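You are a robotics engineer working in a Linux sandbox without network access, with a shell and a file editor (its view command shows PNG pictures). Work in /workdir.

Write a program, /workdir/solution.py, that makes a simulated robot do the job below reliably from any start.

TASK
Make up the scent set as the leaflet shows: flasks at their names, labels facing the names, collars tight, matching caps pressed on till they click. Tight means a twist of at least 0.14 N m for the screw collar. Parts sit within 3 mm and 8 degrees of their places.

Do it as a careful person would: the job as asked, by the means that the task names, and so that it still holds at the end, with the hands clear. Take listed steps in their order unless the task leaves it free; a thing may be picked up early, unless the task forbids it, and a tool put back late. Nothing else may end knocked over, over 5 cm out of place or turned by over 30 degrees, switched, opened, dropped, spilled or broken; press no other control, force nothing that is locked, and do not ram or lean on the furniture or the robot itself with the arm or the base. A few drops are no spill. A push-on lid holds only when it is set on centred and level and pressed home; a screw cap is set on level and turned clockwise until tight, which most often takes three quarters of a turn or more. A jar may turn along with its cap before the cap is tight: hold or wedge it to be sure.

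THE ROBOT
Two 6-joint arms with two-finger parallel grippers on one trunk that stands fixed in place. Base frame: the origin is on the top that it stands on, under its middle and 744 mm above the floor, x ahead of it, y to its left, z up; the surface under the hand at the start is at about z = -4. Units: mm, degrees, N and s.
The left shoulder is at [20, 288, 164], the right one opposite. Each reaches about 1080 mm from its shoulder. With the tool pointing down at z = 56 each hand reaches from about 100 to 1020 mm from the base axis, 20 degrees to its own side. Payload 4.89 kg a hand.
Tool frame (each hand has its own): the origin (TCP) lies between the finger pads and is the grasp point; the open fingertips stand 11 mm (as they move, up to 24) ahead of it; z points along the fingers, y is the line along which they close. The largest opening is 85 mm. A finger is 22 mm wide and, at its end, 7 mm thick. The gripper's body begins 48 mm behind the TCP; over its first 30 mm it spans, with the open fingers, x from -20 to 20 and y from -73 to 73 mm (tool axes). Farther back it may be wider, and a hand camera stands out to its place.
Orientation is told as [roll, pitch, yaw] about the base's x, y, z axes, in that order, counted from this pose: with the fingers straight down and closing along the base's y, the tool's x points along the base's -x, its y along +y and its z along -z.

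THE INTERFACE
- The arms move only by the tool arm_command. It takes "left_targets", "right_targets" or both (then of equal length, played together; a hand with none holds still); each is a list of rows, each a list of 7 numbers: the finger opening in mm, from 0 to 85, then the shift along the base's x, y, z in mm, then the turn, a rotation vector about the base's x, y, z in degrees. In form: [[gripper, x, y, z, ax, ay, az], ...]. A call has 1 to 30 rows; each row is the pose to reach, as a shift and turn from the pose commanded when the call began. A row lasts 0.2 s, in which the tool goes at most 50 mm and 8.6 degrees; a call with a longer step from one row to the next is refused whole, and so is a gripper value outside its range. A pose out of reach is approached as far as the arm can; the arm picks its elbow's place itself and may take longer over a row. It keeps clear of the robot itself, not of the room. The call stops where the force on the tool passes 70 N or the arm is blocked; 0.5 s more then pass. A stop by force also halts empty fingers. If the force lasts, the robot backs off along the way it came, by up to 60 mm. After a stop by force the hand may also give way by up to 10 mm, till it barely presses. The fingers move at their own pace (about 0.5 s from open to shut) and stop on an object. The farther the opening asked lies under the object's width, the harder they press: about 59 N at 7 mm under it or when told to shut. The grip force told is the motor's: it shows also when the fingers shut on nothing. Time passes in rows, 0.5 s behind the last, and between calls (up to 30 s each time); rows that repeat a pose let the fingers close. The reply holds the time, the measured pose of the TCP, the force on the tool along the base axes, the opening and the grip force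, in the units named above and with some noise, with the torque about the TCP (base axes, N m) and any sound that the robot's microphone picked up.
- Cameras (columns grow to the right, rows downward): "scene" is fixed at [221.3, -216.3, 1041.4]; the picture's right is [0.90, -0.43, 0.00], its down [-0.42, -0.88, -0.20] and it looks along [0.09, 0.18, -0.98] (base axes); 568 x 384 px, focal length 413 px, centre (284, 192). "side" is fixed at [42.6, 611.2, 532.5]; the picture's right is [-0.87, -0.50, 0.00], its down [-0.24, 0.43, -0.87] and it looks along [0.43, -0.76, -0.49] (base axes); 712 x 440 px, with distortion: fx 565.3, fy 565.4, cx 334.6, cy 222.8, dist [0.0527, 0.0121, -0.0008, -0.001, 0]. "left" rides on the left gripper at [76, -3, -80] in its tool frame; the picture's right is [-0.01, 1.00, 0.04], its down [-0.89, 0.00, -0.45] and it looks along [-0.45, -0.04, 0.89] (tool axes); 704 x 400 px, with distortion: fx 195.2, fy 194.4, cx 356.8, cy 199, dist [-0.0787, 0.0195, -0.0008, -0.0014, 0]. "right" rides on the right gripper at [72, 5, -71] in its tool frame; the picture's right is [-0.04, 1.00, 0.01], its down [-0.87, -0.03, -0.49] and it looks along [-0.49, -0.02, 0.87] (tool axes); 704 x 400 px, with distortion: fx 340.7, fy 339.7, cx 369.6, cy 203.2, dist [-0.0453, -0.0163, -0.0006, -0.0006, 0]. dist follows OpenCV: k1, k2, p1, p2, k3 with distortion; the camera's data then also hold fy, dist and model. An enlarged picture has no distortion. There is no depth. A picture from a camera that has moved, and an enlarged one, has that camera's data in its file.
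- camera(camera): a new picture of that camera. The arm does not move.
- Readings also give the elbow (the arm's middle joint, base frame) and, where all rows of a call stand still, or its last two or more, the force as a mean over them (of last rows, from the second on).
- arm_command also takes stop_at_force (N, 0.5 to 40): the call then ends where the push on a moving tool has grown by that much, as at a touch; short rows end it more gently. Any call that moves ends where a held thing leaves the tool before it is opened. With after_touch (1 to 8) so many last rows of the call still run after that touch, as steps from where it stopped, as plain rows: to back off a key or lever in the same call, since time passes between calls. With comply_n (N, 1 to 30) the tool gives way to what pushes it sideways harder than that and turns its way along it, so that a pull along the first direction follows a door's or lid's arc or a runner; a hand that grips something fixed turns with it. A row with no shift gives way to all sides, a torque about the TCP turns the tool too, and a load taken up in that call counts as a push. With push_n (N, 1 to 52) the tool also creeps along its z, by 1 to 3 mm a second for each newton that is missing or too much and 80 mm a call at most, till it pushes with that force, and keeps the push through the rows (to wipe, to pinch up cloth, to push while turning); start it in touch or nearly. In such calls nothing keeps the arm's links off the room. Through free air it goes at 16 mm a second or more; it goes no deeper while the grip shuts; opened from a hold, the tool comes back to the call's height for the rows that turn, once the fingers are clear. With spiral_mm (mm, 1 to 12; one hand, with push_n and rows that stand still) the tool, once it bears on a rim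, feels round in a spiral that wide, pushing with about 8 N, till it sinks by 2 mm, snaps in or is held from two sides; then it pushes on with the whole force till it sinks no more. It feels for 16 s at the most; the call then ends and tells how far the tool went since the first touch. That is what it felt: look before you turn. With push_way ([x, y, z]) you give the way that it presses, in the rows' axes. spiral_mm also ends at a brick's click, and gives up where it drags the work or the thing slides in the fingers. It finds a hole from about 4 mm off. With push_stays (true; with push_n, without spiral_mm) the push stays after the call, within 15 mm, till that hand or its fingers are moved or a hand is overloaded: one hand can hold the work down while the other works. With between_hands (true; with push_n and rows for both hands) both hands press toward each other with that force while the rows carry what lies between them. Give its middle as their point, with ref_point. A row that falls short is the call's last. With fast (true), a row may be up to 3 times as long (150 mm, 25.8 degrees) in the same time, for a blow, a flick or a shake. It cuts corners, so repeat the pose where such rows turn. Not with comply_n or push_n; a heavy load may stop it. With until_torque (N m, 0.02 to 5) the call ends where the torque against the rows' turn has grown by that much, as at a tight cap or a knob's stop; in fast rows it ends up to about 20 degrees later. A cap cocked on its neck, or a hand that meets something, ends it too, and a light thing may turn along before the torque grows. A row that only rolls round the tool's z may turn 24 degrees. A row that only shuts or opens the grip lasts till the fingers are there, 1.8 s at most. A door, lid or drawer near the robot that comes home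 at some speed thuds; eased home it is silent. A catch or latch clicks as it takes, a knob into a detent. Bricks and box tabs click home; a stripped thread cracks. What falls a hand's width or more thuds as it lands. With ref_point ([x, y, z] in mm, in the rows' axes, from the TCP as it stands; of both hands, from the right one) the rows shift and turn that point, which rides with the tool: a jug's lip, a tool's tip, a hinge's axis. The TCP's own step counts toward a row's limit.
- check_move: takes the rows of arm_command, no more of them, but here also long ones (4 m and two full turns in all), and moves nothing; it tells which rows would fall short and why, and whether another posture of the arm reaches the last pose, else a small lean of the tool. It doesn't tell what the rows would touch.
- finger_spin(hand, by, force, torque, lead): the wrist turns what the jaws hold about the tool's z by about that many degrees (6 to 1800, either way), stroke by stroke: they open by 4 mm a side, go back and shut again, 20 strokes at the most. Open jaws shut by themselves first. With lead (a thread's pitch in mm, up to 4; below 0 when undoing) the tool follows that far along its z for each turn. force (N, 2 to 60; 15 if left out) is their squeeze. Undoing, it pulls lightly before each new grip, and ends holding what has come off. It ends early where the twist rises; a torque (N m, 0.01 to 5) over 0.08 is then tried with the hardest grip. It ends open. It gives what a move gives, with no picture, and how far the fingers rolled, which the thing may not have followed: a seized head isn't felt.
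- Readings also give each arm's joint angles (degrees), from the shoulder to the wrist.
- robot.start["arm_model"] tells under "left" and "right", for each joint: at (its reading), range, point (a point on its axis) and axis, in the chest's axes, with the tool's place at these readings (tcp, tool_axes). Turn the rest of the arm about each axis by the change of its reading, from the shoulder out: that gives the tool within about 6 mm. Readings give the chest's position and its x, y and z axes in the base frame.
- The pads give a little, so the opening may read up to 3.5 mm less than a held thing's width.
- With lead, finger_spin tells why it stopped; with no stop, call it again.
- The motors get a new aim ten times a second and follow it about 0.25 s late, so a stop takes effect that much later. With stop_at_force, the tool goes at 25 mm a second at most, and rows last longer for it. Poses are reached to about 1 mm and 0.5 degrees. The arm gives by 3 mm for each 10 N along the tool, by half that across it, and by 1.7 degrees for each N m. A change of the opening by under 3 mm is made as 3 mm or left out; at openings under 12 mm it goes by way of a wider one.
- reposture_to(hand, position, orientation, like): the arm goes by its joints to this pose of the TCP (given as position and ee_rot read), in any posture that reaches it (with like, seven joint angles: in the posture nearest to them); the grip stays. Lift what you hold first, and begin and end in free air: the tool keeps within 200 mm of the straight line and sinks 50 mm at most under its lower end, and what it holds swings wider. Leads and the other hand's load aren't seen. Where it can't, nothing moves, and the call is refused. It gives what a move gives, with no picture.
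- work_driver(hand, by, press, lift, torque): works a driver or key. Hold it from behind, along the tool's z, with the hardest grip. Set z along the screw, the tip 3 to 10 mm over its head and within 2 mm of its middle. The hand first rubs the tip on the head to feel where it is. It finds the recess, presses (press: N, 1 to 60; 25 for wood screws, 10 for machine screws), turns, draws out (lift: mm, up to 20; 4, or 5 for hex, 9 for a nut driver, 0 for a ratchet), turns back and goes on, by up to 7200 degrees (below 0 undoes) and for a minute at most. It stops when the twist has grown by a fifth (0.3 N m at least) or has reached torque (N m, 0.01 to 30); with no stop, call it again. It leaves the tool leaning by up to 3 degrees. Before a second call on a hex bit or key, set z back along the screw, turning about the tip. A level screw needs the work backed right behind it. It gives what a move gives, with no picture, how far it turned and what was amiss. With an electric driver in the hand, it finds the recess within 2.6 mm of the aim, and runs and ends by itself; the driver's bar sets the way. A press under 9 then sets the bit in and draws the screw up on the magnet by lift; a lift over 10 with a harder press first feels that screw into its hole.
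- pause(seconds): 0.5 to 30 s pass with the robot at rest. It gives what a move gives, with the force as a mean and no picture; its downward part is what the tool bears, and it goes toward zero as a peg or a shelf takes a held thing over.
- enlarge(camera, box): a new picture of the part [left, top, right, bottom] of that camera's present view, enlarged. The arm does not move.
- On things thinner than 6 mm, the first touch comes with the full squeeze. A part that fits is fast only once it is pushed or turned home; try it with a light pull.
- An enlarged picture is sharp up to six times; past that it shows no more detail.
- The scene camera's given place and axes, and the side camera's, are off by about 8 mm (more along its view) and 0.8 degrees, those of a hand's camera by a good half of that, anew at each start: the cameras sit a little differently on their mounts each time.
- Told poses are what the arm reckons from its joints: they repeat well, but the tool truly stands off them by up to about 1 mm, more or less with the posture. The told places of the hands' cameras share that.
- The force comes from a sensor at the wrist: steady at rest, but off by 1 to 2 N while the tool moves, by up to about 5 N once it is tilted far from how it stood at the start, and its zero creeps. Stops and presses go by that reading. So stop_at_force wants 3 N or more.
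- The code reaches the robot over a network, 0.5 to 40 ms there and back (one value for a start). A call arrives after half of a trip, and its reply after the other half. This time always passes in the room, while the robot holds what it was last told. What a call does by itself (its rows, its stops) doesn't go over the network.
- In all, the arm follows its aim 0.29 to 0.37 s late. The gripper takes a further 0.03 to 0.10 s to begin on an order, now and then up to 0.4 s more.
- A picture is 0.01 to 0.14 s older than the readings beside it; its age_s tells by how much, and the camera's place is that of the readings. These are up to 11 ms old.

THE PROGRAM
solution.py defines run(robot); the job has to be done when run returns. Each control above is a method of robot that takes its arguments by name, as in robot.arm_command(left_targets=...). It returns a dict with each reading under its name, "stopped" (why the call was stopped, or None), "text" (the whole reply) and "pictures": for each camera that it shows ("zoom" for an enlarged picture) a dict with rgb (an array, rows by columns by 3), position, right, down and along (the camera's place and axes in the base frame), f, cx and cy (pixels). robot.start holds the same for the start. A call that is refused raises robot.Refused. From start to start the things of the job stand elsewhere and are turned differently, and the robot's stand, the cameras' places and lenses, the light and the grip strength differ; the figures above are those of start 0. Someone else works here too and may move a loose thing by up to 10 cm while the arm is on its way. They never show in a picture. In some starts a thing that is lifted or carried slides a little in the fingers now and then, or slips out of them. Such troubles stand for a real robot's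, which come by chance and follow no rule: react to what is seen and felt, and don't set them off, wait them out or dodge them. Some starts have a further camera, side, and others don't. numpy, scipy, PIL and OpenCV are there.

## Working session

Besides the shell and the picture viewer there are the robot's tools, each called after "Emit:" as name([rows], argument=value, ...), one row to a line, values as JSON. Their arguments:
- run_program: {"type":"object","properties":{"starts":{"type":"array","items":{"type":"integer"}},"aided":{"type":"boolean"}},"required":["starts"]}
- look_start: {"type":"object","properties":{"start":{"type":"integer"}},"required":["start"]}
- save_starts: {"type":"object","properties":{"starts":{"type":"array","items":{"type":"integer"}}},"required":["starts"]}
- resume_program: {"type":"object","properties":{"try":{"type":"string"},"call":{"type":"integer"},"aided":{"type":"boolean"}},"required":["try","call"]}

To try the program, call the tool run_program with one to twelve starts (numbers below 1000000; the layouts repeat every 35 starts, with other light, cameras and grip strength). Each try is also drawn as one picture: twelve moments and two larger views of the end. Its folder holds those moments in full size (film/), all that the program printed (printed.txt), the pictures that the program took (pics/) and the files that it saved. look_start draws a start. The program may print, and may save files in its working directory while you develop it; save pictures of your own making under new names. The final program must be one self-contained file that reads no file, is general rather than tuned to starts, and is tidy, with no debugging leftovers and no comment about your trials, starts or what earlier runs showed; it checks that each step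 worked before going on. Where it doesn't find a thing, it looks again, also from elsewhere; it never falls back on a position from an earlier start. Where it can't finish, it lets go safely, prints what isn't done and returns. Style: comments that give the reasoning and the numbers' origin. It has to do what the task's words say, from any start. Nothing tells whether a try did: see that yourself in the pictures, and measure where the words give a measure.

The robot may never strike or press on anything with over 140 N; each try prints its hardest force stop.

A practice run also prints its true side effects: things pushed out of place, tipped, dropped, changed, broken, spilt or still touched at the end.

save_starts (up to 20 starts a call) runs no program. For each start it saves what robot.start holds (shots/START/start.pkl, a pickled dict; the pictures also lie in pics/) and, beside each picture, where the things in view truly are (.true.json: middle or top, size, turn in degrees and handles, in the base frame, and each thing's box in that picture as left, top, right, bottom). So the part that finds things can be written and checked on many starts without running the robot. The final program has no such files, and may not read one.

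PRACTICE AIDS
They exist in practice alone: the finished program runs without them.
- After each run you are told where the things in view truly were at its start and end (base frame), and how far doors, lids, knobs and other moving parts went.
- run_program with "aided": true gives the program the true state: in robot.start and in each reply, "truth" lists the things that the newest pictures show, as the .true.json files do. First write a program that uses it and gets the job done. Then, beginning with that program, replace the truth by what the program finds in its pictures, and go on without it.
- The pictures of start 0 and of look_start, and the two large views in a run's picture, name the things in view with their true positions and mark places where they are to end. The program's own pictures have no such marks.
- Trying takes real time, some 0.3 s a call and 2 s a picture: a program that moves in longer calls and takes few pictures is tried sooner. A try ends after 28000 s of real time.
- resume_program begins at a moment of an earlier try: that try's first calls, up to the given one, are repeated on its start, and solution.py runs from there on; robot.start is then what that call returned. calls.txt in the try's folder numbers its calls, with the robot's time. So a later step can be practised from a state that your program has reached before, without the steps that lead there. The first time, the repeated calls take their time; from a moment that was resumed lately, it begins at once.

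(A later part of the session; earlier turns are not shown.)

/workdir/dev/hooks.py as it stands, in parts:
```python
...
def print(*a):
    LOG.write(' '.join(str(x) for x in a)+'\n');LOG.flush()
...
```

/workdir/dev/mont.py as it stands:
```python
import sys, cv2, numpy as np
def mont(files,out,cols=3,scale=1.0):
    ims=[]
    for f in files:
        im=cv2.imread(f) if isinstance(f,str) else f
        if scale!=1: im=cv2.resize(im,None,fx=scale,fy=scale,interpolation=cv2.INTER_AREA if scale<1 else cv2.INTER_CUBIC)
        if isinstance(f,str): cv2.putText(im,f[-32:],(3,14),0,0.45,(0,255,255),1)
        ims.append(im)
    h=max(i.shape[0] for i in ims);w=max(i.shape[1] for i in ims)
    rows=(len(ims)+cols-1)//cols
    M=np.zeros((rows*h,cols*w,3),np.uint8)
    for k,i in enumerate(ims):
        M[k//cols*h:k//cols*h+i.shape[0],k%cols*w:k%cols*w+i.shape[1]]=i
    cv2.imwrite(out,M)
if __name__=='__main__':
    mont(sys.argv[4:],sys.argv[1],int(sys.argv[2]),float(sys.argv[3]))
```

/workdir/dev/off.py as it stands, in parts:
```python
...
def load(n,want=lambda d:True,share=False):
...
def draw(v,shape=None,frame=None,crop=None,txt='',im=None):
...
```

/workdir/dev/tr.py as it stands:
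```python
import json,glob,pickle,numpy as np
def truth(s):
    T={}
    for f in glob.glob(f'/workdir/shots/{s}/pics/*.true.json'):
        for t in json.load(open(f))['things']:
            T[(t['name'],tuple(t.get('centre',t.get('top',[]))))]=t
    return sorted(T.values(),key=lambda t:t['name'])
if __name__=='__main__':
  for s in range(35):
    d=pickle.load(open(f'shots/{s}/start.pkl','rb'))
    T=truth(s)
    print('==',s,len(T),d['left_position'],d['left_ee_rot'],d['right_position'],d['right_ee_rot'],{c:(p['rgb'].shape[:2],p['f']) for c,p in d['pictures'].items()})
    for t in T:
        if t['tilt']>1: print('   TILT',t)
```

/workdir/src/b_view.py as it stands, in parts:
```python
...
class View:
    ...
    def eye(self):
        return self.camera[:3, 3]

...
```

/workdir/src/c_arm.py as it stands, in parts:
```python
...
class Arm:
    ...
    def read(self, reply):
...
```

```bash
cd /workdir && cat src/c_arm.py src/d_parts.py
```

```text
# ---------------------------------------------------------------- arms

ROW_MM, ROW_DEG, ROWS = 42.0, 7.5, 30  # a little inside the interface's limits
WRIST_RANGE = 165.0                    # joint 6 ends at 175 degrees


class Arm:
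    """One arm with its gripper and its camera."""

    def __init__(self, robot, side):
        self.robot, self.side = robot, side
        self.mirror = 1 if side == "left" else -1
        self.foot = np.array(robot.start["arm_model"][side]["point"][0], float)
        self.read(robot.start)
        self.aim, self.opening = self.tool, min(self.width, 85.0)
        self.lens = robot.start["pictures"][side]
        self.mount = inverse(self.tool) @ camera_pose(self.lens)
        self.camera_lean = -np.degrees(np.arcsin(self.mount[0, 2]))
        self.camera_error = np.eye(4)
        self.white = np.ones(3)

    def read(self, reply):
        def value(name):
            return np.array(reply[f"{self.side}_{name}"], float)

        axes = Rotation.from_euler("xyz", value("ee_rot"), degrees=True).as_matrix()
        self.tool = pose(value("position"), axes @ TOOL_DOWN)
        self.force, self.torque = value("force"), value("ft_torque")
        self.width = float(value("gripper_width"))
        self.joints = value("joint angles")
        return reply

    @property
    def position(self):
        return self.tool[:3, 3].copy()

    def rows(self, steps):
        """Rows for these poses, with rotation vectors that run on past half a turn."""
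        rows, last = [], np.zeros(3)
        for step in steps:
            vector = turn_vector(step[:3, :3] @ self.aim[:3, :3].T)
            last = min((vector + unit(vector) * 360 * turns for turns in (-1, 0, 1)),
                       key=lambda other: length(other - last))
            rows.append([self.opening, *(step[:3, 3] - self.aim[:3, 3]), *last])
        return np.array(rows).tolist()

    def play(self, steps, **options):
        """One call. Rows count from the commanded pose, which self.aim keeps track of."""
        reply = self.read(self.robot.arm_command(**{f"{self.side}_targets": self.rows(steps)},
                                                 **options))
        miss = self.position - steps[-1][:3, 3]
        twist = turn_vector(self.tool[:3, :3] @ steps[-1][:3, :3].T)
        if reply["stopped"]:
            share = 1.0
        elif length(self.force) > 2.5:  # the arm gives way, its command does not
            share = 0.0
        else:  # friction leaves about 0.3 mm by chance; a lasting miss is an error of the aim
            share = 0.25 if length(miss) < 1.5 and length(twist) < 1 else 1.0
        self.aim = varied(steps[-1], [*(miss * share), *(twist * share), 0])
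        return reply

    def grip(self, opening):
        self.opening = float(np.clip(opening, 0, 85))
        return self.play([self.aim])

    def middle_yaw(self, tool):
        """The tool's yaw that has joint 6 in the middle of its range at this pose.

        From the arm model: the wrist's centre lies 242 mm behind the TCP and 133 mm
        beside the arm's plane, and joint 6 reads zero when the tool's x lies in that plane.
        """
        wrist = (apply(tool, [0, 0, -242]) - self.foot)[:2]
        aside = np.degrees(np.arcsin(min(133 / length(wrist), 1)))
        across = level(heading_of(wrist) + self.mirror * aside + 90)
        z = tool[:3, 2]
        x = unit(np.cross(across, z))
        return yaw_and_lean(pose(axes=np.column_stack([x, np.cross(z, x), z])))[0]

    def wrist_angle(self, tool):
        return wrap(yaw_and_lean(tool)[0] - self.middle_yaw(tool))

    def leg(self, start, end):
        """Poses along a straight line, turning the way round that joint 6 allows."""
        yaws = [self.middle_yaw(tool) + self.wrist_angle(tool) for tool in (start, end)]
        leans = [yaw_and_lean(tool)[1] for tool in (start, end)]
        sweep = abs(yaws[1] - yaws[0]) + length(leans[1] - leans[0])
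        count = int(max(length(end[:3, 3] - start[:3, 3]) / ROW_MM, sweep / ROW_DEG)) + 2
        steps = zip(np.linspace(start[:3, 3], end[:3, 3], count),
                    np.linspace(*yaws, count), np.linspace(*leans, count))
        return [pose(place, tool_axes(yaw, lean)) for place, yaw, lean in steps][1:]

    def path(self, stations):
        legs = zip([self.aim, *stations], stations)
        return [step for start, end in legs if not np.allclose(start, end)
                for step in self.leg(start, end)] or [self.aim]

    def can_reach(self, *stations):
        if any(abs(self.wrist_angle(tool)) > WRIST_RANGE for tool in stations[1:]):
            return False
        rows = self.rows(self.path(stations))
        picks = np.unique(np.linspace(0, len(rows) - 1, ROWS).round().astype(int))
        reply = self.robot.check_move(**{f"{self.side}_targets": [rows[i] for i in picks]})
        return f"{self.side} hand would fall short" not in reply

    def move(self, *stations):
        steps = self.path(stations)
        for first in range(0, len(steps), ROWS):
            reply = self.play(steps[first:first + ROWS])
            if reply["stopped"]:
                raise Failed(f"the {self.side} arm {reply['stopped']}")

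    def route(self, target, height):
        """Stations: up to this height, across, and down to the target."""
        up, over = (shifted(tool, UP * max(height - tool[2, 3], 0)) for tool in (self.aim, target))
        return up, over, target

    def picture(self, points=None):
        """An enlarged, undistorted picture of these points, or of the whole view."""
        size = np.array(self.lens["rgb"].shape[1::-1])
        low, high = np.zeros(2), size
        if points is not None:
            seen = apply(inverse(self.tool @ self.mount @ self.camera_error), points)
            slope = seen[:, :2] / np.maximum(seen[:, 2:], 10)
            pixels = slope * self.lens["f"] + [self.lens["cx"], self.lens["cy"]]
            middle = np.clip((pixels.min(0) + pixels.max(0)) / 2, size / 12, size * 11 / 12)
            half = np.maximum(np.ptp(pixels, axis=0) / 2, size / 12)  # sharp up to six times
            low, high = np.maximum(middle - half, 0), np.minimum(middle + half, size)
        reply = self.robot.enlarge(camera=self.side, box=[int(v) for v in (*low, *high)])
        return View(reply["pictures"]["zoom"], self)

    def viewpoint(self, point, heading, slant, distance, ahead=25):
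        """The tool's pose from which the camera sees a point.

        The line of sight has this heading, leans by slant from the vertical and by ahead
        from the tool's z (the camera's own axis leans by 20 to 30 degrees).
        """
        axes = tool_axes(heading, level(heading - 90) * (slant - ahead))
        sight = axes @ turn([0, -ahead, 0])[:, 2]
        return pose(point - sight * distance - axes @ self.mount[:3, 3], axes)


# ---------------------------------------------------------------- the parts

# Sizes were measured in calibrated close views, for a tray with a pitch of 66.3 mm. The whole
# set scales with the tray. A part's frame has its origin at its lower end and z up its axis.
POCKETS = [(1.5 - index) * 66.3 for index in range(4)]  # along the tray's y
TAG_X, TAG_HALF, POCKET_HALF = (-35.7, -21.3), 24.25, 17.0
FLASK_HALF, FLASK_TOP, PUMP_TOP, COLLAR_TOP, CAP_TOP = 16.3, 67.9, 81.7, 20.7, 29.1
LABEL_Y, LABEL_Z = (13.25, -13.25), (20.8, 43.1)  # on the flask's -x face


def tray_shape():
    """The tray's top: origin amid the pockets, the name tags toward -x."""
    top = box_corners([-39.05, 31.75], [-136.5, 136.5], [-0.01, 0])
    tags = [rectangle(TAG_X, (y - TAG_HALF, y + TAG_HALF), 0.3) for y in POCKETS]
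    pockets = [rectangle((-POCKET_HALF, POCKET_HALF), (y - POCKET_HALF, y + POCKET_HALF), 0)
               for y in POCKETS]
    return Shape([top], tags + pockets, spacing=3)


def flask_shape(scale):
    corner = ring(1.8, 0, 12)[:4] + [FLASK_HALF - 1.8, FLASK_HALF - 1.8, 0]
    square = np.vstack([corner @ turn(UP * angle).T for angle in (0, 90, 180, 270)])
    body = np.vstack([square, square + UP * 53.6, square * 0.96 + UP * 55.2, ring(8.4, 57.3)])
    neck = lathed((8.4, 56), (8.4, FLASK_TOP))
    return Shape([body, neck], [ring(6.15, FLASK_TOP)], scale)


def pump_shape(scale, tube=True):
    head = lathed((5.95, 58), (5.95, PUMP_TOP - 1), (5.15, PUMP_TOP))
    flange = lathed((8.7, 56.9), (8.7, 58.5))
    below = [lathed((1.9, 0), (1.9, 41)), lathed((4.5, 40), (4.5, 57.5))] if tube else []
    return Shape([head, flange, *below], [ring(5.15, PUMP_TOP)], scale)


def collar_shape(scale):
    body = lathed((12.5, 0), (12.5, 14.6), (10.7, 16.5))
    spigot = lathed((9.3, 15), (9.3, COLLAR_TOP))
    return Shape([body, spigot], [ring(6.5, COLLAR_TOP), ring(9.6, 0)[::-1]], scale)


def cap_shape(scale):
    body = lathed((13.45, 0), (13.45, 27.2), (11.7, CAP_TOP))
    return Shape([body], [ring(9.8, 0)[::-1]], scale)
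```

```bash
cd /workdir && cat src/e_tray.py dev/hooks.py dev/off.py dev/e6.py
```

```text
# ---------------------------------------------------------------- tray and calibration

TRAY = tray_shape()
TRAY_HEIGHT, POCKET_DEPTH, MAT_HEIGHT = 25.0, 15.7, 10.7


def rigid(frame):
    return pose(frame[:3, 3], frame[:3, :3] / length(frame[:3, 0]))


def match_tray(view, guesses, reach, spread):
    """The tray as one view shows it: a bright bar first, then its tags and pockets."""
    brightness = view.rgb.max(2)
    bright = np.clip(brightness / np.percentile(brightness, 97), 0, 1)
    rough = slide(view, TRAY, guesses, bright, reach, grain=2)[0][1]
    rough = slide(view, TRAY, [rough], bright, 10, grain=2)[0][1]
    # Its side walls are bright too and pull the rough match aside, so start beside it as well.
    best = rough, 0.0
    for x, y in itertools.product((0, -9, 9), (0, -14, 14)):
        trial = fit([view], TRAY, rough @ pose([x, y, 0]), spread, (10, 8, 5, 3, 2, 1, 0.8))
        best = max(best, trial, key=lambda result: result[1])
        if best[1] > 0.85:
            break
    return best


def calibrate(arm, sightings, tray):
    """Solve for the camera's error on its mount and the tray's pose and size together.

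    The told camera is off by up to 15 mm along its view, but the arm's moves are good to a
    fraction of a millimetre, so the views agree on one tray only with the right correction.
    """
    spread = np.array([4, 4, 10, 0.5, 0.5, 0.5, 30, 30, 30, 0.01, 0.01, 10, 5])

    def misses(state):
        change = state * spread
        arm.camera_error = pose(change[:3], turn(change[3:6]))
        return np.concatenate([edges.misses(varied(tray, change[6:])) for edges in sightings])

    strength = np.concatenate([edges.strength for edges in sightings])
    state = np.zeros(len(spread))
    for tolerance in (20, 2, 0.4):
        state = solve(misses, state, strength, tolerance)
    return varied(tray, (state * spread)[6:]), np.median(np.abs(misses(state)))


class Bench:
    """Both arms, and what is known of the place where they work."""

    def __init__(self, robot):
        self.left, self.right = Arm(robot, "left"), Arm(robot, "right")
        self.tray = pose([295, 0, 30])  # only where the search for it begins
        self.busy = None

    @property
    def scale(self):
        return length(self.tray[:3, 0])

    @property
    def mat(self):
        return self.tray[2, 3] - TRAY_HEIGHT * self.scale

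    def park(self, arm):
        """Out to the arm's own side, over the baskets and under the wall shelf."""
        y, z = arm.position[1:]
        rest = pose([340, arm.mirror * 600, 230], tool_axes(0))
        arm.move(*arm.route(pose([370, y, max(z, 200)], tool_axes(0)), 160), rest)

    def use(self, arm):
        if self.busy not in (None, arm):
            self.park(self.busy)
        self.busy = arm
        return arm

    def look_from(self, arm, tool):
        route = arm.route(tool, self.mat + 150)
        if not arm.can_reach(*route):
            return False
        arm.opening = 85
        arm.move(*route)
        return True

    def overview(self, arm, x, y):
        tool = arm.viewpoint(np.array([x, y, 0]), 0, 0, 335, arm.camera_lean - 5)
        return arm.picture() if self.look_from(arm, tool) else None

    def search_tray(self, arm):
        for x, y in ((280, self.tray[1, 3]), (280, -150), (280, 150), (350, 0), (220, 0)):
            if not (view := self.overview(arm, x, y)):
                continue
            guesses = [pose([x + 15, y + aside, self.tray[2, 3]], turn(UP * yaw) * self.scale)
                       for aside in (-160, 0, 160) for yaw in range(-30, 31, 3)]
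            tray, support = match_tray(view, guesses, 90, [8, 8, 15, 0.5, 0.5, 3, 0])
            if support > 0.5:
                return pose(tray[:3, 3], turn(UP * heading_of(tray[:3, 0])) * self.scale)
        raise Failed("the tray was not found")

    def calibrate(self, arm):
        """View the tray with the wrist turned, leant and at several distances."""
        self.use(arm)
        for _ in range(3):
            tray, sightings = self.search_tray(arm), []
            middle = arm.middle_yaw(pose(tray[:3, 3], TOOL_DOWN))
            for wrist, aside, slant, distance, ahead in (
                    (25, 0, 0, 310, 22), (70, -50, 42, 240, 15), (130, 30, 15, 250, 28),
                    (-15, 50, 25, 230, 25), (-65, -30, 8, 240, 28), (-120, 0, 35, 300, 18)):
                point = apply(tray, [-10, aside, 0])
                heading = middle + arm.mirror * wrist
                if not any(self.look_from(arm, arm.viewpoint(point, heading, lean, distance, ahead))
                           for lean in (slant, (slant + ahead) / 2, ahead)):
                    continue
                view = arm.picture(apply(tray, TRAY.points * 1.1))
                seen, support = match_tray(view, [tray], 30, [5, 5, 10, 1, 1, 3, 0])
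                if support > 0.75:
                    sightings.append(view.edges(TRAY, seen, 0.8))
            if len(sightings) < 4:
                continue
            tray, miss = calibrate(arm, sightings, tray)
            if miss < 0.4:
                self.tray = tray
                bare = apply(tray, [(24, y, 0) for y in range(-120, 121, 10)])
                views = [edges.view for edges in sightings]
                white = np.median(np.vstack([view.colours_at(bare)[view.sees(bare)]
                                             for view in views]), axis=0) * arm.white
                arm.white = np.float32(white / white.mean())
                return views
        raise Failed(f"the {arm.side} camera's views of the tray do not agree")



# ======== development hooks
import pickle, time, traceback
LOG=open('log.txt','w')
def print(*a):
    LOG.write(' '.join(str(x) for x in a)+'\n');LOG.flush()
np.set_printoptions(suppress=True,precision=2,linewidth=200)
NV=[0];TAG=[''];TRUTH=[None]
_vi=View.__init__
def _view_init(self,picture,arm):
    _vi(self,picture,arm);self.n=NV[0];NV[0]+=1
    pickle.dump(dict(pic={k:v for k,v in picture.items() if k!='rgb'},tag=TAG[0],truth=TRUTH[0],arm={k:getattr(arm,k) for k in('side','tool','width','camera_error','white','mount','joints')}),open('v%03d.pkl'%self.n,'wb'))
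View.__init__=_view_init
_rd=Arm.read
def _read(self,r):
    if 'truth' in r: TRUTH[0]=r['truth']
    self.reply=r
    return _rd(self,r)
Arm.read=_read
def extra(r):
    return {k:(v[:18]+'..'+v[30:62] if k=='stopped' and len(v)>70 else v) for k,v in r.items() if not k.startswith(('stopped in','left_','right_','chest','left joints','right joints')) and k not in('text','pictures','truth') and v is not None}
def show(a,t=''):
    print(t,a.side,a.position,a.reply[a.side+'_ee_rot'],'w',a.width,'ff',a.reply[a.side+'_finger_force'],'F',a.force,'T',a.torque,extra(a.reply))
_ai=Arm.__init__
def _arm_init(self,robot,side):
    if side not in robot.start['pictures']: robot.start['pictures'][side]=robot.camera(camera=side)['pictures'][side]
    _ai(self,robot,side)
Arm.__init__=_arm_init
def spy(owner,name,fmt=None):
    f=owner[name] if isinstance(owner,dict) else getattr(owner,name)
    def g(*a,**k):
        r=f(*a,**k)
        try:
            m=fmt(r,*a,**k)
            if m is not None: print(' ',name,*m)
        except Exception as e: print('spy',name,repr(e))
        return r
    if isinstance(owner,dict): owner[name]=g
    else: setattr(owner,name,g)
def fs(f): return '%s h%.1f t%.1f'%(f[:3,3].round(1),heading_of(f[:3,0]),np.degrees(np.arccos(min(unit(f[:3,2])[2],1))))
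spy(globals(),'match_tray',lambda r,v,*a:(v.n,fs(r[0]),round(r[1],2)) if r[1]<.85 else None)
spy(globals(),'calibrate',lambda r,arm,s,t:(arm.side,len(s),fs(r[0]),'s %.4f miss %.2f'%(length(r[0][:3,0]),r[1]),arm.camera_error[:3,3],turn_vector(arm.camera_error[:3,:3])))
"""offline loader: exec the source, rebuild views from a run"""
import glob,pickle,sys,os,types,numpy as np,cv2
sys.path.insert(0,'/workdir/dev')
from mont import mont
from tr import truth
for f in sorted(glob.glob('/workdir/src/*.py')): exec(compile(open(f).read(),f,'exec'),globals())
np.set_printoptions(suppress=True,precision=2,linewidth=200)
def rundir(n): return sorted(glob.glob('/workdir/runs/*'))[n] if n<0 else glob.glob('/workdir/runs/%03d_*'%n)[0]
def load(n,want=lambda d:True,share=False):
    D=rundir(n);Z=sorted(glob.glob(D+'/pics/*_zoom.png'),key=lambda f:int(os.path.basename(f).split('_')[0]));out=[];arms={}
    for i,f in enumerate(sorted(glob.glob(D+'/v???.pkl'))):
        d=pickle.load(open(f,'rb'));d['n']=i
        if not want(d):continue
        d['pic']['rgb']=cv2.imread(f[:-3]+'png' if os.path.exists(f[:-3]+'png') else Z[i])[...,::-1]
        a=Arm.__new__(Arm);a.__dict__.update(d['arm']);a.mirror=1 if a.side=='left' else -1;a.foot=np.array([60,420.*a.mirror,0])
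        v=View(d['pic'],a);v.tag=d['tag'];v.truth=d['truth'];v.n=i;v.raw=d['pic']['rgb'];v.d=d
        if share:v.arm=arms.setdefault(a.side,a)
        out.append(v)
    return out
def draw(v,shape=None,frame=None,crop=None,txt='',im=None):
    im=(v.raw[...,::-1] if im is None else im).copy()
    if shape is not None:
        p,_=shape.outline(apply(inverse(frame),v.eye));P=apply(frame,p);u=v.project(P[v.sees(P)]) if len(P) else np.zeros((0,2))
        if crop:
            a=v.project(apply(frame,shape.points));c=(a.min(0)+a.max(0))/2;k=crop/(np.ptp(a,axis=0).max()*1.25)
            im=cv2.warpAffine(im,np.array([[k,0,crop/2-c[0]*k],[0,k,crop/2-c[1]*k]]),(crop,crop),flags=cv2.INTER_CUBIC);u=(u-c)*k+crop/2
        for x in u:cv2.circle(im,tuple((x*16).round().astype(int).tolist()),10,(255,255,0),-1,cv2.LINE_AA,4)
    im=im[::-1,::-1].copy();cv2.putText(im,str(txt),(2,12),0,.42,(0,255,255),1)
    return im
def run(robot):
  try:
    B=Bench(robot);T=robot.start['truth']
    for a in sorted((B.left,B.right),key=lambda a:-a.mirror*a.position[1]):B.park(a)
    for a in (B.right,B.left):
        TAG[0]='cal';B.calibrate(a);print('white',a.white,a.reply['clock'])
        for v in (90,220,350):
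            TAG[0]='wide';
            if not B.overview(a,280,B.tray[1,3]+a.mirror*v):print('no overview',v)
        seen=set()
        for t in sorted(T,key=lambda t:(-t['tilt'],t['foot_top_z'][0])):
            n=t['name']
            if n=='marble stand' or (a is B.left)!=(n.endswith('flask') or n=='spray pump') or n in seen:continue
            seen.add(n)
            if t['tilt']<2 and n not in('green flask cap','spray pump','screw collar') and np.random.default_rng(int(abs(sum(t['centre'])))).random()>.4:continue
            P=np.array(t['centre']);k=0
            for hd in (-45,45,-135,135,180,-90,90):
                tg=a.viewpoint(P,hd,33,245,28)
                if tg[0,3]<500 and k<2 and B.look_from(a,tg):
                    k+=1;TAG[0]=(n,P);a.picture(P+box_corners([-35,35],[-35,35],[-t['size'][2]/2,t['size'][2]/2]));TAG[0]='around';a.picture()
        pickle.dump(B.tray,open('tray.pkl','wb'))
  except Exception: print(traceback.format_exc())
```

```bash
cd /workdir && ls runs/009_start31 runs/009_start31/film runs/009_start2 | head -120; cat runs/009_start31/calls.txt; cat runs/009_start31/log.txt; cat dev/tr.py dev/mont.py; ls shots/31 shots/31/pics
```

```text
runs/009_start2:
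calls.txt
film
film.png
log.txt
pics
printed.txt
solution.py
tray.pkl
v000.pkl
v001.pkl
v002.pkl
v003.pkl
v004.pkl
v005.pkl
v006.pkl
v007.pkl
v008.pkl
v009.pkl
v010.pkl
v011.pkl
v012.pkl
v013.pkl
v014.pkl
v015.pkl
v016.pkl
v017.pkl
v018.pkl
v019.pkl
v020.pkl
v021.pkl
v022.pkl
v023.pkl
v024.pkl
v025.pkl
v026.pkl
v027.pkl
v028.pkl
v029.pkl
v030.pkl
v031.pkl
v032.pkl
v033.pkl
v034.pkl
v035.pkl
v036.pkl
v037.pkl
v038.pkl
v039.pkl

runs/009_start31:
calls.txt
film
film.png
log.txt
pics
printed.txt
solution.py

runs/009_start31/film:
00_0s.png
01_0s.png
02_0s.png
03_5s.png
04_5s.png
05_5s.png
06_5s.png
07_5s.png
08_5s.png
09_5s.png
10_5s.png
11_5s.png
1 2.7 s arm_command
2 5.5 s arm_command
Traceback (most recent call last):
  File "solution.py", line 716, in run
    for a in sorted((B.left,B.right),key=lambda a:-a.mirror*a.position[1]):B.park(a)
                                                                           ~~~~~~^^^
  File "solution.py", line 608, in park
    arm.move(*arm.route(pose([370, y, max(z, 200)], tool_axes(0)), 160), rest)
    ~~~~~~~~^^^^^^^^^^^^^^^^^^^^^^^^^^^^^^^^^^^^^^^^^^^^^^^^^^^^^^^^^^^^^^^^^^
  File "solution.py", line 465, in move
    raise Failed(f"the {self.side} arm {reply['stopped']}")
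<run_path>.Failed: the right arm stopped in row 10 (right hand): the force on the tool passed its limit at 104 N (the readings are from after the stop); the commanded pose is now the measured one

import json,glob,pickle,numpy as np
def truth(s):
    T={}
    for f in glob.glob(f'/workdir/shots/{s}/pics/*.true.json'):
        for t in json.load(open(f))['things']:
            T[(t['name'],tuple(t.get('centre',t.get('top',[]))))]=t
    return sorted(T.values(),key=lambda t:t['name'])
if __name__=='__main__':
  for s in range(35):
    d=pickle.load(open(f'shots/{s}/start.pkl','rb'))
    T=truth(s)
    print('==',s,len(T),d['left_position'],d['left_ee_rot'],d['right_position'],d['right_ee_rot'],{c:(p['rgb'].shape[:2],p['f']) for c,p in d['pictures'].items()})
    for t in T:
        if t['tilt']>1: print('   TILT',t)
import sys, cv2, numpy as np
def mont(files,out,cols=3,scale=1.0):
    ims=[]
    for f in files:
        im=cv2.imread(f) if isinstance(f,str) else f
        if scale!=1: im=cv2.resize(im,None,fx=scale,fy=scale,interpolation=cv2.INTER_AREA if scale<1 else cv2.INTER_CUBIC)
        if isinstance(f,str): cv2.putText(im,f[-32:],(3,14),0,0.45,(0,255,255),1)
        ims.append(im)
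    h=max(i.shape[0] for i in ims);w=max(i.shape[1] for i in ims)
    rows=(len(ims)+cols-1)//cols
    M=np.zeros((rows*h,cols*w,3),np.uint8)
    for k,i in enumerate(ims):
        M[k//cols*h:k//cols*h+i.shape[0],k%cols*w:k%cols*w+i.shape[1]]=i
    cv2.imwrite(out,M)
if __name__=='__main__':
    mont(sys.argv[4:],sys.argv[1],int(sys.argv[2]),float(sys.argv[3]))
shots/31:
pics
start.pkl

shots/31/pics:
000_left.json
000_left.png
000_left.true.json
000_right.json
000_right.png
000_right.true.json
000_scene.json
000_scene.png
000_scene.true.json
000_side.json
000_side.png
000_side.true.json
```

View /workdir/start0/pics/000_scene.png

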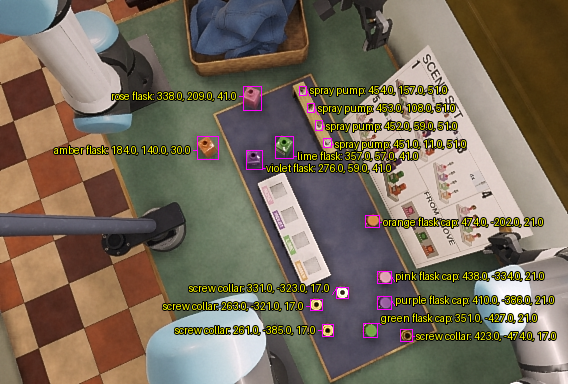

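View /workdir/runs/009_start31/film.png

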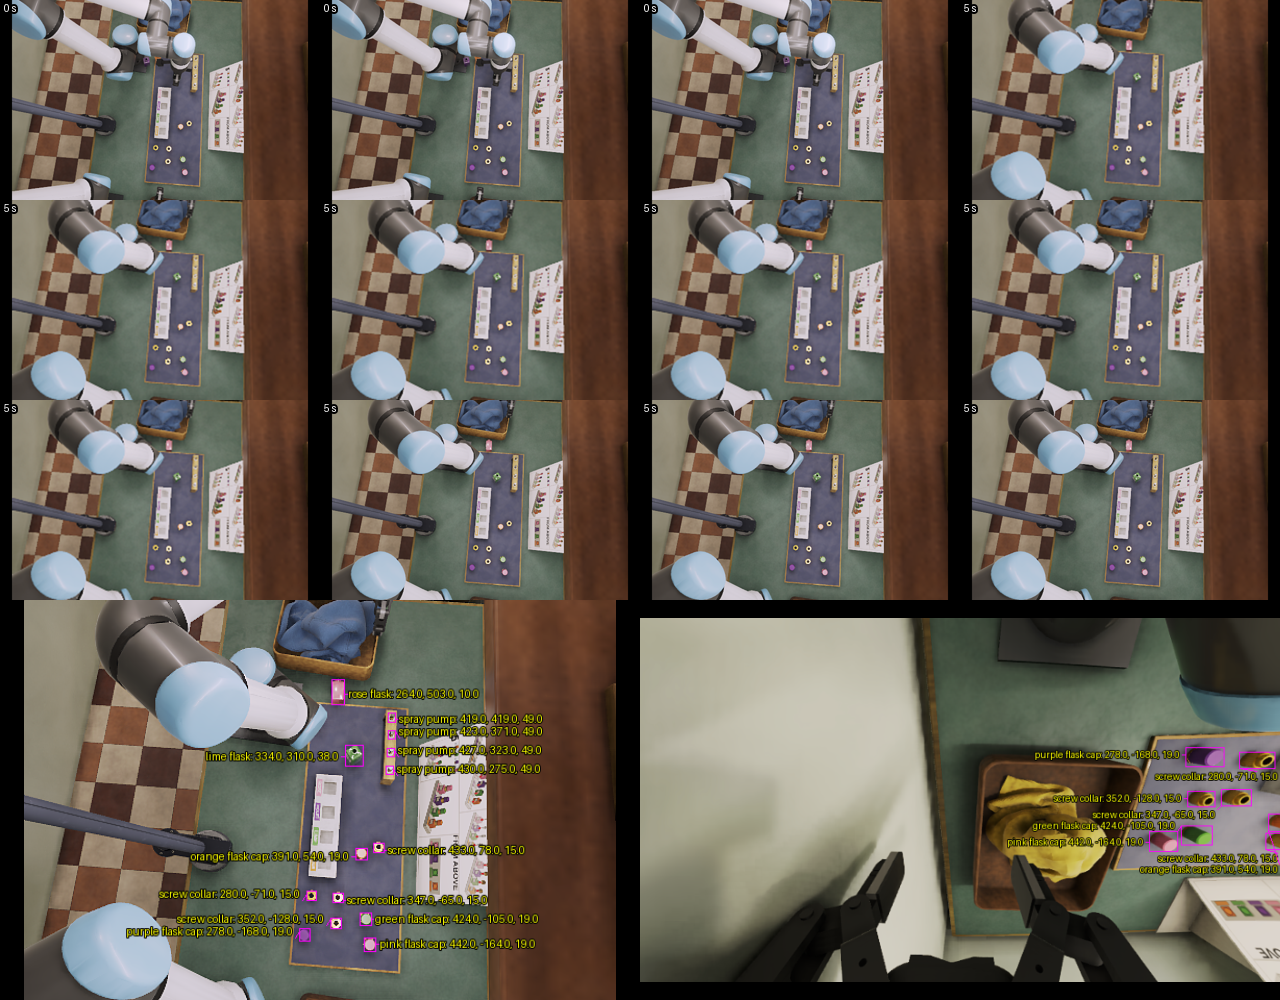

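```bash
cd /workdir && python - <<'E'
import re
s=open('dev/off.py').read()
s=s.replace("def rundir(n): return sorted(glob.glob('/workdir/runs/*'))[n] if n<0 else glob.glob('/workdir/runs/%03d_*'%n)[0]",
"def rundir(n): return '/workdir/runs/%03d_start%d'%n if isinstance(n,tuple) else glob.glob('/workdir/runs/%03d_*'%n)[0]")
open('dev/off.py','w').write(s)
E
cat > dev/c5.py <<'E'
exec(open('/workdir/dev/off.py').read())
ims=[]
for s in (2,6,14,28):
    V=load((9,s),lambda d:d['tag']=='wide')
    print(s,[(v.arm.side,v.size,round(v.f),v.eye.round()) for v in V])
    for v in V:
        if len(ims)%1==0: ims.append(cv2.resize(draw(v,txt='%d %d'%(s,v.n)),(560,330)))
mont(ims[1:3]+ims[4:6]+ims[7:9]+ims[10:12]+ims[13:15]+ims[-2:],'dev/m1.png',3)
E
python dev/c5.py; python dev/tr.py | grep == | cut -c1-230
```

```text
2 [('right', array([704, 397]), 188, array([278., -23., 337.])), ('right', array([704, 397]), 188, array([ 278., -154.,  337.])), ('right', array([704, 397]), 188, array([ 278., -284.,  338.])), ('left', array([704, 397]), 191, array([277., 154., 338.])), ('left', array([704, 397]), 191, array([277., 284., 339.])), ('left', array([704, 397]), 191, array([276., 414., 339.]))]
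6 [('right', array([704, 397]), 226, array([ 283., -115.,  338.])), ('right', array([704, 397]), 226, array([ 283., -246.,  338.])), ('right', array([704, 397]), 226, array([ 283., -376.,  338.])), ('left', array([704, 397]), 232, array([286.,  60., 342.])), ('left', array([704, 397]), 232, array([286., 192., 343.])), ('left', array([704, 397]), 232, array([288., 321., 343.]))]
14 [('right', array([704, 397]), 218, array([ 282., -139.,  345.])), ('right', array([704, 397]), 218, array([ 282., -269.,  344.])), ('right', array([704, 397]), 218, array([ 282., -399.,  344.])), ('left', array([704, 397]), 182, array([281.,  40., 326.])), ('left', array([704, 397]), 182, array([280., 170., 325.])), ('left', array([704, 397]), 182, array([282., 299., 326.]))]
28 [('right', array([704, 397]), 209, array([277., -49., 332.])), ('right', array([704, 397]), 209, array([ 277., -180.,  331.])), ('right', array([704, 397]), 209, array([ 277., -310.,  332.])), ('left', array([704, 397]), 197, array([277., 131., 332.])), ('left', array([704, 397]), 197, array([277., 262., 333.])), ('left', array([704, 397]), 197, array([278., 392., 333.]))]
== 0 16 [545.0, 132.8, 326.5] [0.0, 0.0, 0.0] [588.3, -392.1, 261.2] [0.0, 0.0, 0.1] {'scene': ((384, 568), 413.3), 'right': ((400, 704), 340.7), 'left': ((400, 704), 195.2), 'side': ((440, 712), 565.3)}
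== 1 16 [502.4, 249.1, 272.1] [0.0, 0.0, -0.1] [528.6, -187.7, 338.9] [0.0, 0.0, 0.0] {'scene': ((384, 568), 419.1), 'right': ((400, 704), 293.4), 'left': ((400, 704), 201.0), 'side': ((440, 712), 562.2)}
== 2 16 [477.7, 392.9, 287.5] [0.0, 0.0, 0.0] [560.8, -20.8, 305.9] [0.0, 0.0, 0.0] {'scene': ((384, 568), 449.9), 'right': ((400, 704), 204.8), 'left': ((400, 704), 200.7), 'side': ((440, 712), 556.8)}
== 3 16 [573.2, 166.0, 254.9] [0.0, 0.0, 0.0] [520.9, -324.3, 317.7] [0.0, 0.0, 0.0] {'scene': ((384, 568), 408.0), 'right': ((400, 704), 208.1), 'left': ((400, 704), 219.3), 'side': ((440, 712), 591.3)}
== 4 16 [531.6, 176.9, 274.3] [0.0, 0.1, 0.0] [650.9, -427.4, 249.5] [0.0, 0.0, 0.0] {'scene': ((384, 568), 408.6), 'right': ((400, 704), 271.8), 'left': ((400, 704), 239.9), 'side': ((440, 712), 579.7)}
== 5 16 [473.4, -46.3, 278.3] [0.0, 0.0, 0.1] [181.3, -790.9, 348.9] [0.0, 0.0, 0.0] {'scene': ((384, 568), 442.6), 'right': ((400, 704), 257.8), 'left': ((400, 704), 264.5), 'side': ((440, 712), 534.6)}
== 6 16 [638.7, 392.0, 255.3] [0.0, -0.2, 0.0] [540.3, -151.1, 297.0] [0.0, 0.0, 0.0] {'scene': ((384, 568), 452.8), 'right': ((400, 704), 285.1), 'left': ((400, 704), 249.7), 'side': ((440, 712), 559.3)}
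== 7 16 [446.2, 530.3, 275.9] [0.1, 0.0, 0.2] [473.7, 13.6, 282.4] [0.0, 0.1, 0.0] {'scene': ((384, 568), 453.8), 'right': ((400, 704), 193.8), 'left': ((400, 704), 297.1), 'side': ((440, 712), 615.4)}
== 8 16 [622.2, 310.6, 282.6] [0.0, 0.0, 0.0] [609.2, -330.6, 354.8] [0.0, 0.0, 0.1] {'scene': ((384, 568), 232.6), 'right': ((400, 704), 223.7), 'left': ((400, 704), 224.2), 'side': ((440, 712), 508.1)}
== 9 16 [543.8, 140.4, 290.2] [0.0, 0.1, 0.1] [535.4, -445.9, 354.4] [0.0, 0.0, 0.1] {'scene': ((384, 568), 382.2), 'right': ((400, 704), 236.3), 'left': ((400, 704), 201.1), 'side': ((440, 712), 597.3)}
== 10 16 [603.2, 145.7, 298.4] [0.0, -0.1, 0.0] [552.4, -375.1, 309.3] [0.0, -0.1, 0.1] {'scene': ((384, 568), 418.6), 'right': ((400, 704), 248.6), 'left': ((400, 704), 207.2), 'side': ((440, 712), 609.3)}
== 11 16 [430.7, 589.6, 311.9] [0.0, 0.0, 0.0] [386.7, 33.4, 339.2] [0.0, 0.0, 0.0] {'scene': ((384, 568), 527.5), 'right': ((400, 704), 228.8), 'left': ((400, 704), 225.8), 'side': ((440, 712), 591.3)}
== 12 16 [590.0, 348.2, 316.3] [0.0, 0.0, -0.1] [576.0, -205.7, 326.3] [0.0, 0.0, -0.1] {'scene': ((384, 568), 441.1), 'right': ((400, 704), 213.0), 'left': ((400, 704), 213.7), 'side': ((440, 712), 579.7)}
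== 13 16 [589.0, 349.0, 251.6] [0.0, 0.0, 0.0] [531.7, -177.5, 300.0] [0.0, 0.0, 0.0] {'scene': ((384, 568), 472.4), 'right': ((400, 704), 218.5), 'left': ((400, 704), 223.3), 'side': ((440, 712), 597.3)}
== 14 16 [547.9, 119.8, 315.2] [0.0, 0.1, -0.1] [471.1, -304.7, 274.3] [0.0, 0.0, 0.0] {'scene': ((384, 568), 460.4), 'right': ((400, 704), 278.0), 'left': ((400, 704), 191.4), 'side': ((440, 712), 533.4)}
== 15 16 [624.8, 292.7, 263.6] [0.0, 0.0, 0.0] [565.5, -213.3, 342.5] [0.0, -0.1, 0.0] {'scene': ((384, 568), 247.5), 'right': ((400, 704), 230.6), 'left': ((400, 704), 218.0), 'side': ((440, 712), 569.4)}
== 16 16 [562.6, 556.5, 322.3] [0.0, 0.0, 0.0] [558.7, -50.6, 351.2] [0.0, 0.0, 0.0] {'scene': ((384, 568), 279.1), 'right': ((400, 704), 223.9), 'left': ((400, 704), 213.4), 'side': ((440, 712), 493.0)}
== 17 16 [326.9, 285.4, 168.0] [-0.1, 0.1, -0.1] [327.8, -286.4, 168.6] [0.0, -0.1, 0.0] {'scene': ((384, 568), 518.7), 'right': ((400, 704), 226.5), 'left': ((400, 704), 242.5), 'side': ((440, 712), 615.4)}
== 18 16 [561.4, 4.3, 302.5] [0.0, 0.0, 0.0] [488.5, -468.0, 329.3] [-0.1, -0.1, 0.0] {'scene': ((384, 568), 435.1), 'right': ((400, 704), 316.2), 'left': ((400, 704), 225.7), 'side': ((440, 712), 615.4)}
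== 19 16 [617.3, 342.2, 277.0] [0.0, 0.0, 0.0] [545.2, -132.5, 357.5] [0.0, 0.0, 0.0] {'scene': ((384, 568), 448.9), 'right': ((400, 704), 222.7), 'left': ((400, 704), 237.4), 'side': ((440, 712), 404.7)}
== 20 16 [586.5, 175.4, 338.8] [0.0, 0.0, -0.1] [506.5, -239.4, 356.2] [0.1, 0.0, 0.1] {'scene': ((384, 568), 461.6), 'right': ((400, 704), 195.5), 'left': ((400, 704), 237.4), 'side': ((440, 712), 580.9)}
== 21 16 [547.9, 121.1, 289.9] [0.0, 0.0, 0.0] [538.2, -322.0, 337.3] [0.0, 0.1, 0.1] {'scene': ((384, 568), 409.5), 'right': ((400, 704), 277.4), 'left': ((400, 704), 195.0), 'side': ((440, 712), 450.6)}
== 22 16 [530.6, 183.9, 252.5] [0.1, 0.0, -0.1] [533.9, -171.8, 330.7] [0.0, 0.0, 0.1] {'scene': ((384, 568), 474.0), 'right': ((400, 704), 196.8), 'left': ((400, 704), 212.5), 'side': ((440, 712), 591.3)}
== 23 16 [551.4, 105.6, 298.2] [0.0, 0.0, 0.0] [531.3, -408.8, 257.0] [0.0, -0.1, 0.0] {'scene': ((384, 568), 410.6), 'right': ((400, 704), 219.1), 'left': ((400, 704), 282.3), 'side': ((440, 712), 516.2)}
== 24 16 [534.7, 172.6, 302.1] [0.1, -0.1, -0.2] [622.4, -408.6, 267.1] [0.0, 0.0, 0.2] {'scene': ((384, 568), 359.5), 'right': ((400, 704), 216.4), 'left': ((400, 704), 269.7), 'side': ((440, 712), 568.8)}
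== 25 16 [641.0, 354.5, 326.0] [0.0, 0.0, 0.0] [549.9, -109.5, 325.6] [-0.1, 0.0, 0.0] {'scene': ((384, 568), 427.1), 'right': ((400, 704), 202.2), 'left': ((400, 704), 249.7), 'side': ((440, 712), 592.3)}
== 26 16 [623.0, 160.7, 257.2] [0.0, -0.2, 0.0] [599.1, -466.6, 332.5] [0.0, -0.1, 0.0] {'scene': ((384, 568), 390.4), 'right': ((400, 704), 273.7), 'left': ((400, 704), 214.1), 'side': ((440, 712), 609.3)}
== 27 16 [415.7, 520.3, 293.2] [0.0, 0.0, -0.1] [472.0, 49.3, 299.5] [0.0, 0.0, 0.0] {'scene': ((384, 568), 406.7), 'right': ((400, 704), 221.6), 'left': ((400, 704), 214.1), 'side': ((440, 712), 591.3)}
== 28 16 [657.7, 375.9, 298.7] [0.0, 0.0, 0.0] [553.8, -89.2, 295.5] [0.0, 0.0, 0.0] {'scene': ((384, 568), 468.6), 'right': ((400, 704), 231.7), 'left': ((400, 704), 200.9), 'side': ((440, 712), 579.4)}
== 29 16 [558.1, 63.8, 282.8] [0.0, 0.0, 0.0] [613.7, -482.0, 290.2] [0.0, 0.0, 0.0] {'scene': ((384, 568), 353.4), 'right': ((400, 704), 217.4), 'left': ((400, 704), 247.8), 'side': ((440, 712), 520.7)}
== 30 16 [514.5, 328.8, 291.9] [0.0, -0.1, -0.1] [538.0, -160.6, 340.6] [0.0, -0.1, 0.0] {'scene': ((384, 568), 436.9), 'right': ((400, 704), 249.6), 'left': ((400, 704), 251.8), 'side': ((440, 712), 585.5)}
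== 31 16 [327.7, 286.5, 168.3] [0.0, 0.0, 0.1] [327.2, -285.5, 168.1] [0.1, 0.0, 0.0] {'scene': ((384, 568), 373.4), 'right': ((400, 704), 202.8), 'left': ((400, 704), 213.6), 'side': ((440, 712), 579.7)}
== 32 16 [644.0, 330.7, 301.1] [0.0, -0.1, -0.2] [542.2, -145.4, 358.4] [0.0, 0.0, 0.0] {'scene': ((384, 568), 416.8), 'right': ((400, 704), 221.1), 'left': ((400, 704), 239.4), 'side': ((440, 712), 485.0)}
== 33 16 [503.4, 537.6, 305.7] [0.0, 0.0, 0.0] [474.1, -11.7, 270.5] [0.0, 0.1, 0.0] {'scene': ((384, 568), 527.5), 'right': ((400, 704), 201.2), 'left': ((400, 704), 239.6), 'side': ((440, 712), 603.2)}
== 34 16 [529.4, 186.4, 342.3] [0.0, 0.0, 0.0] [653.7, -281.9, 271.3] [0.0, 0.0, 0.0] {'scene': ((384, 568), 414.0), 'right': ((400, 704), 242.3), 'left': ((400, 704), 240.9), 'side': ((440, 712), 591.3)}
```

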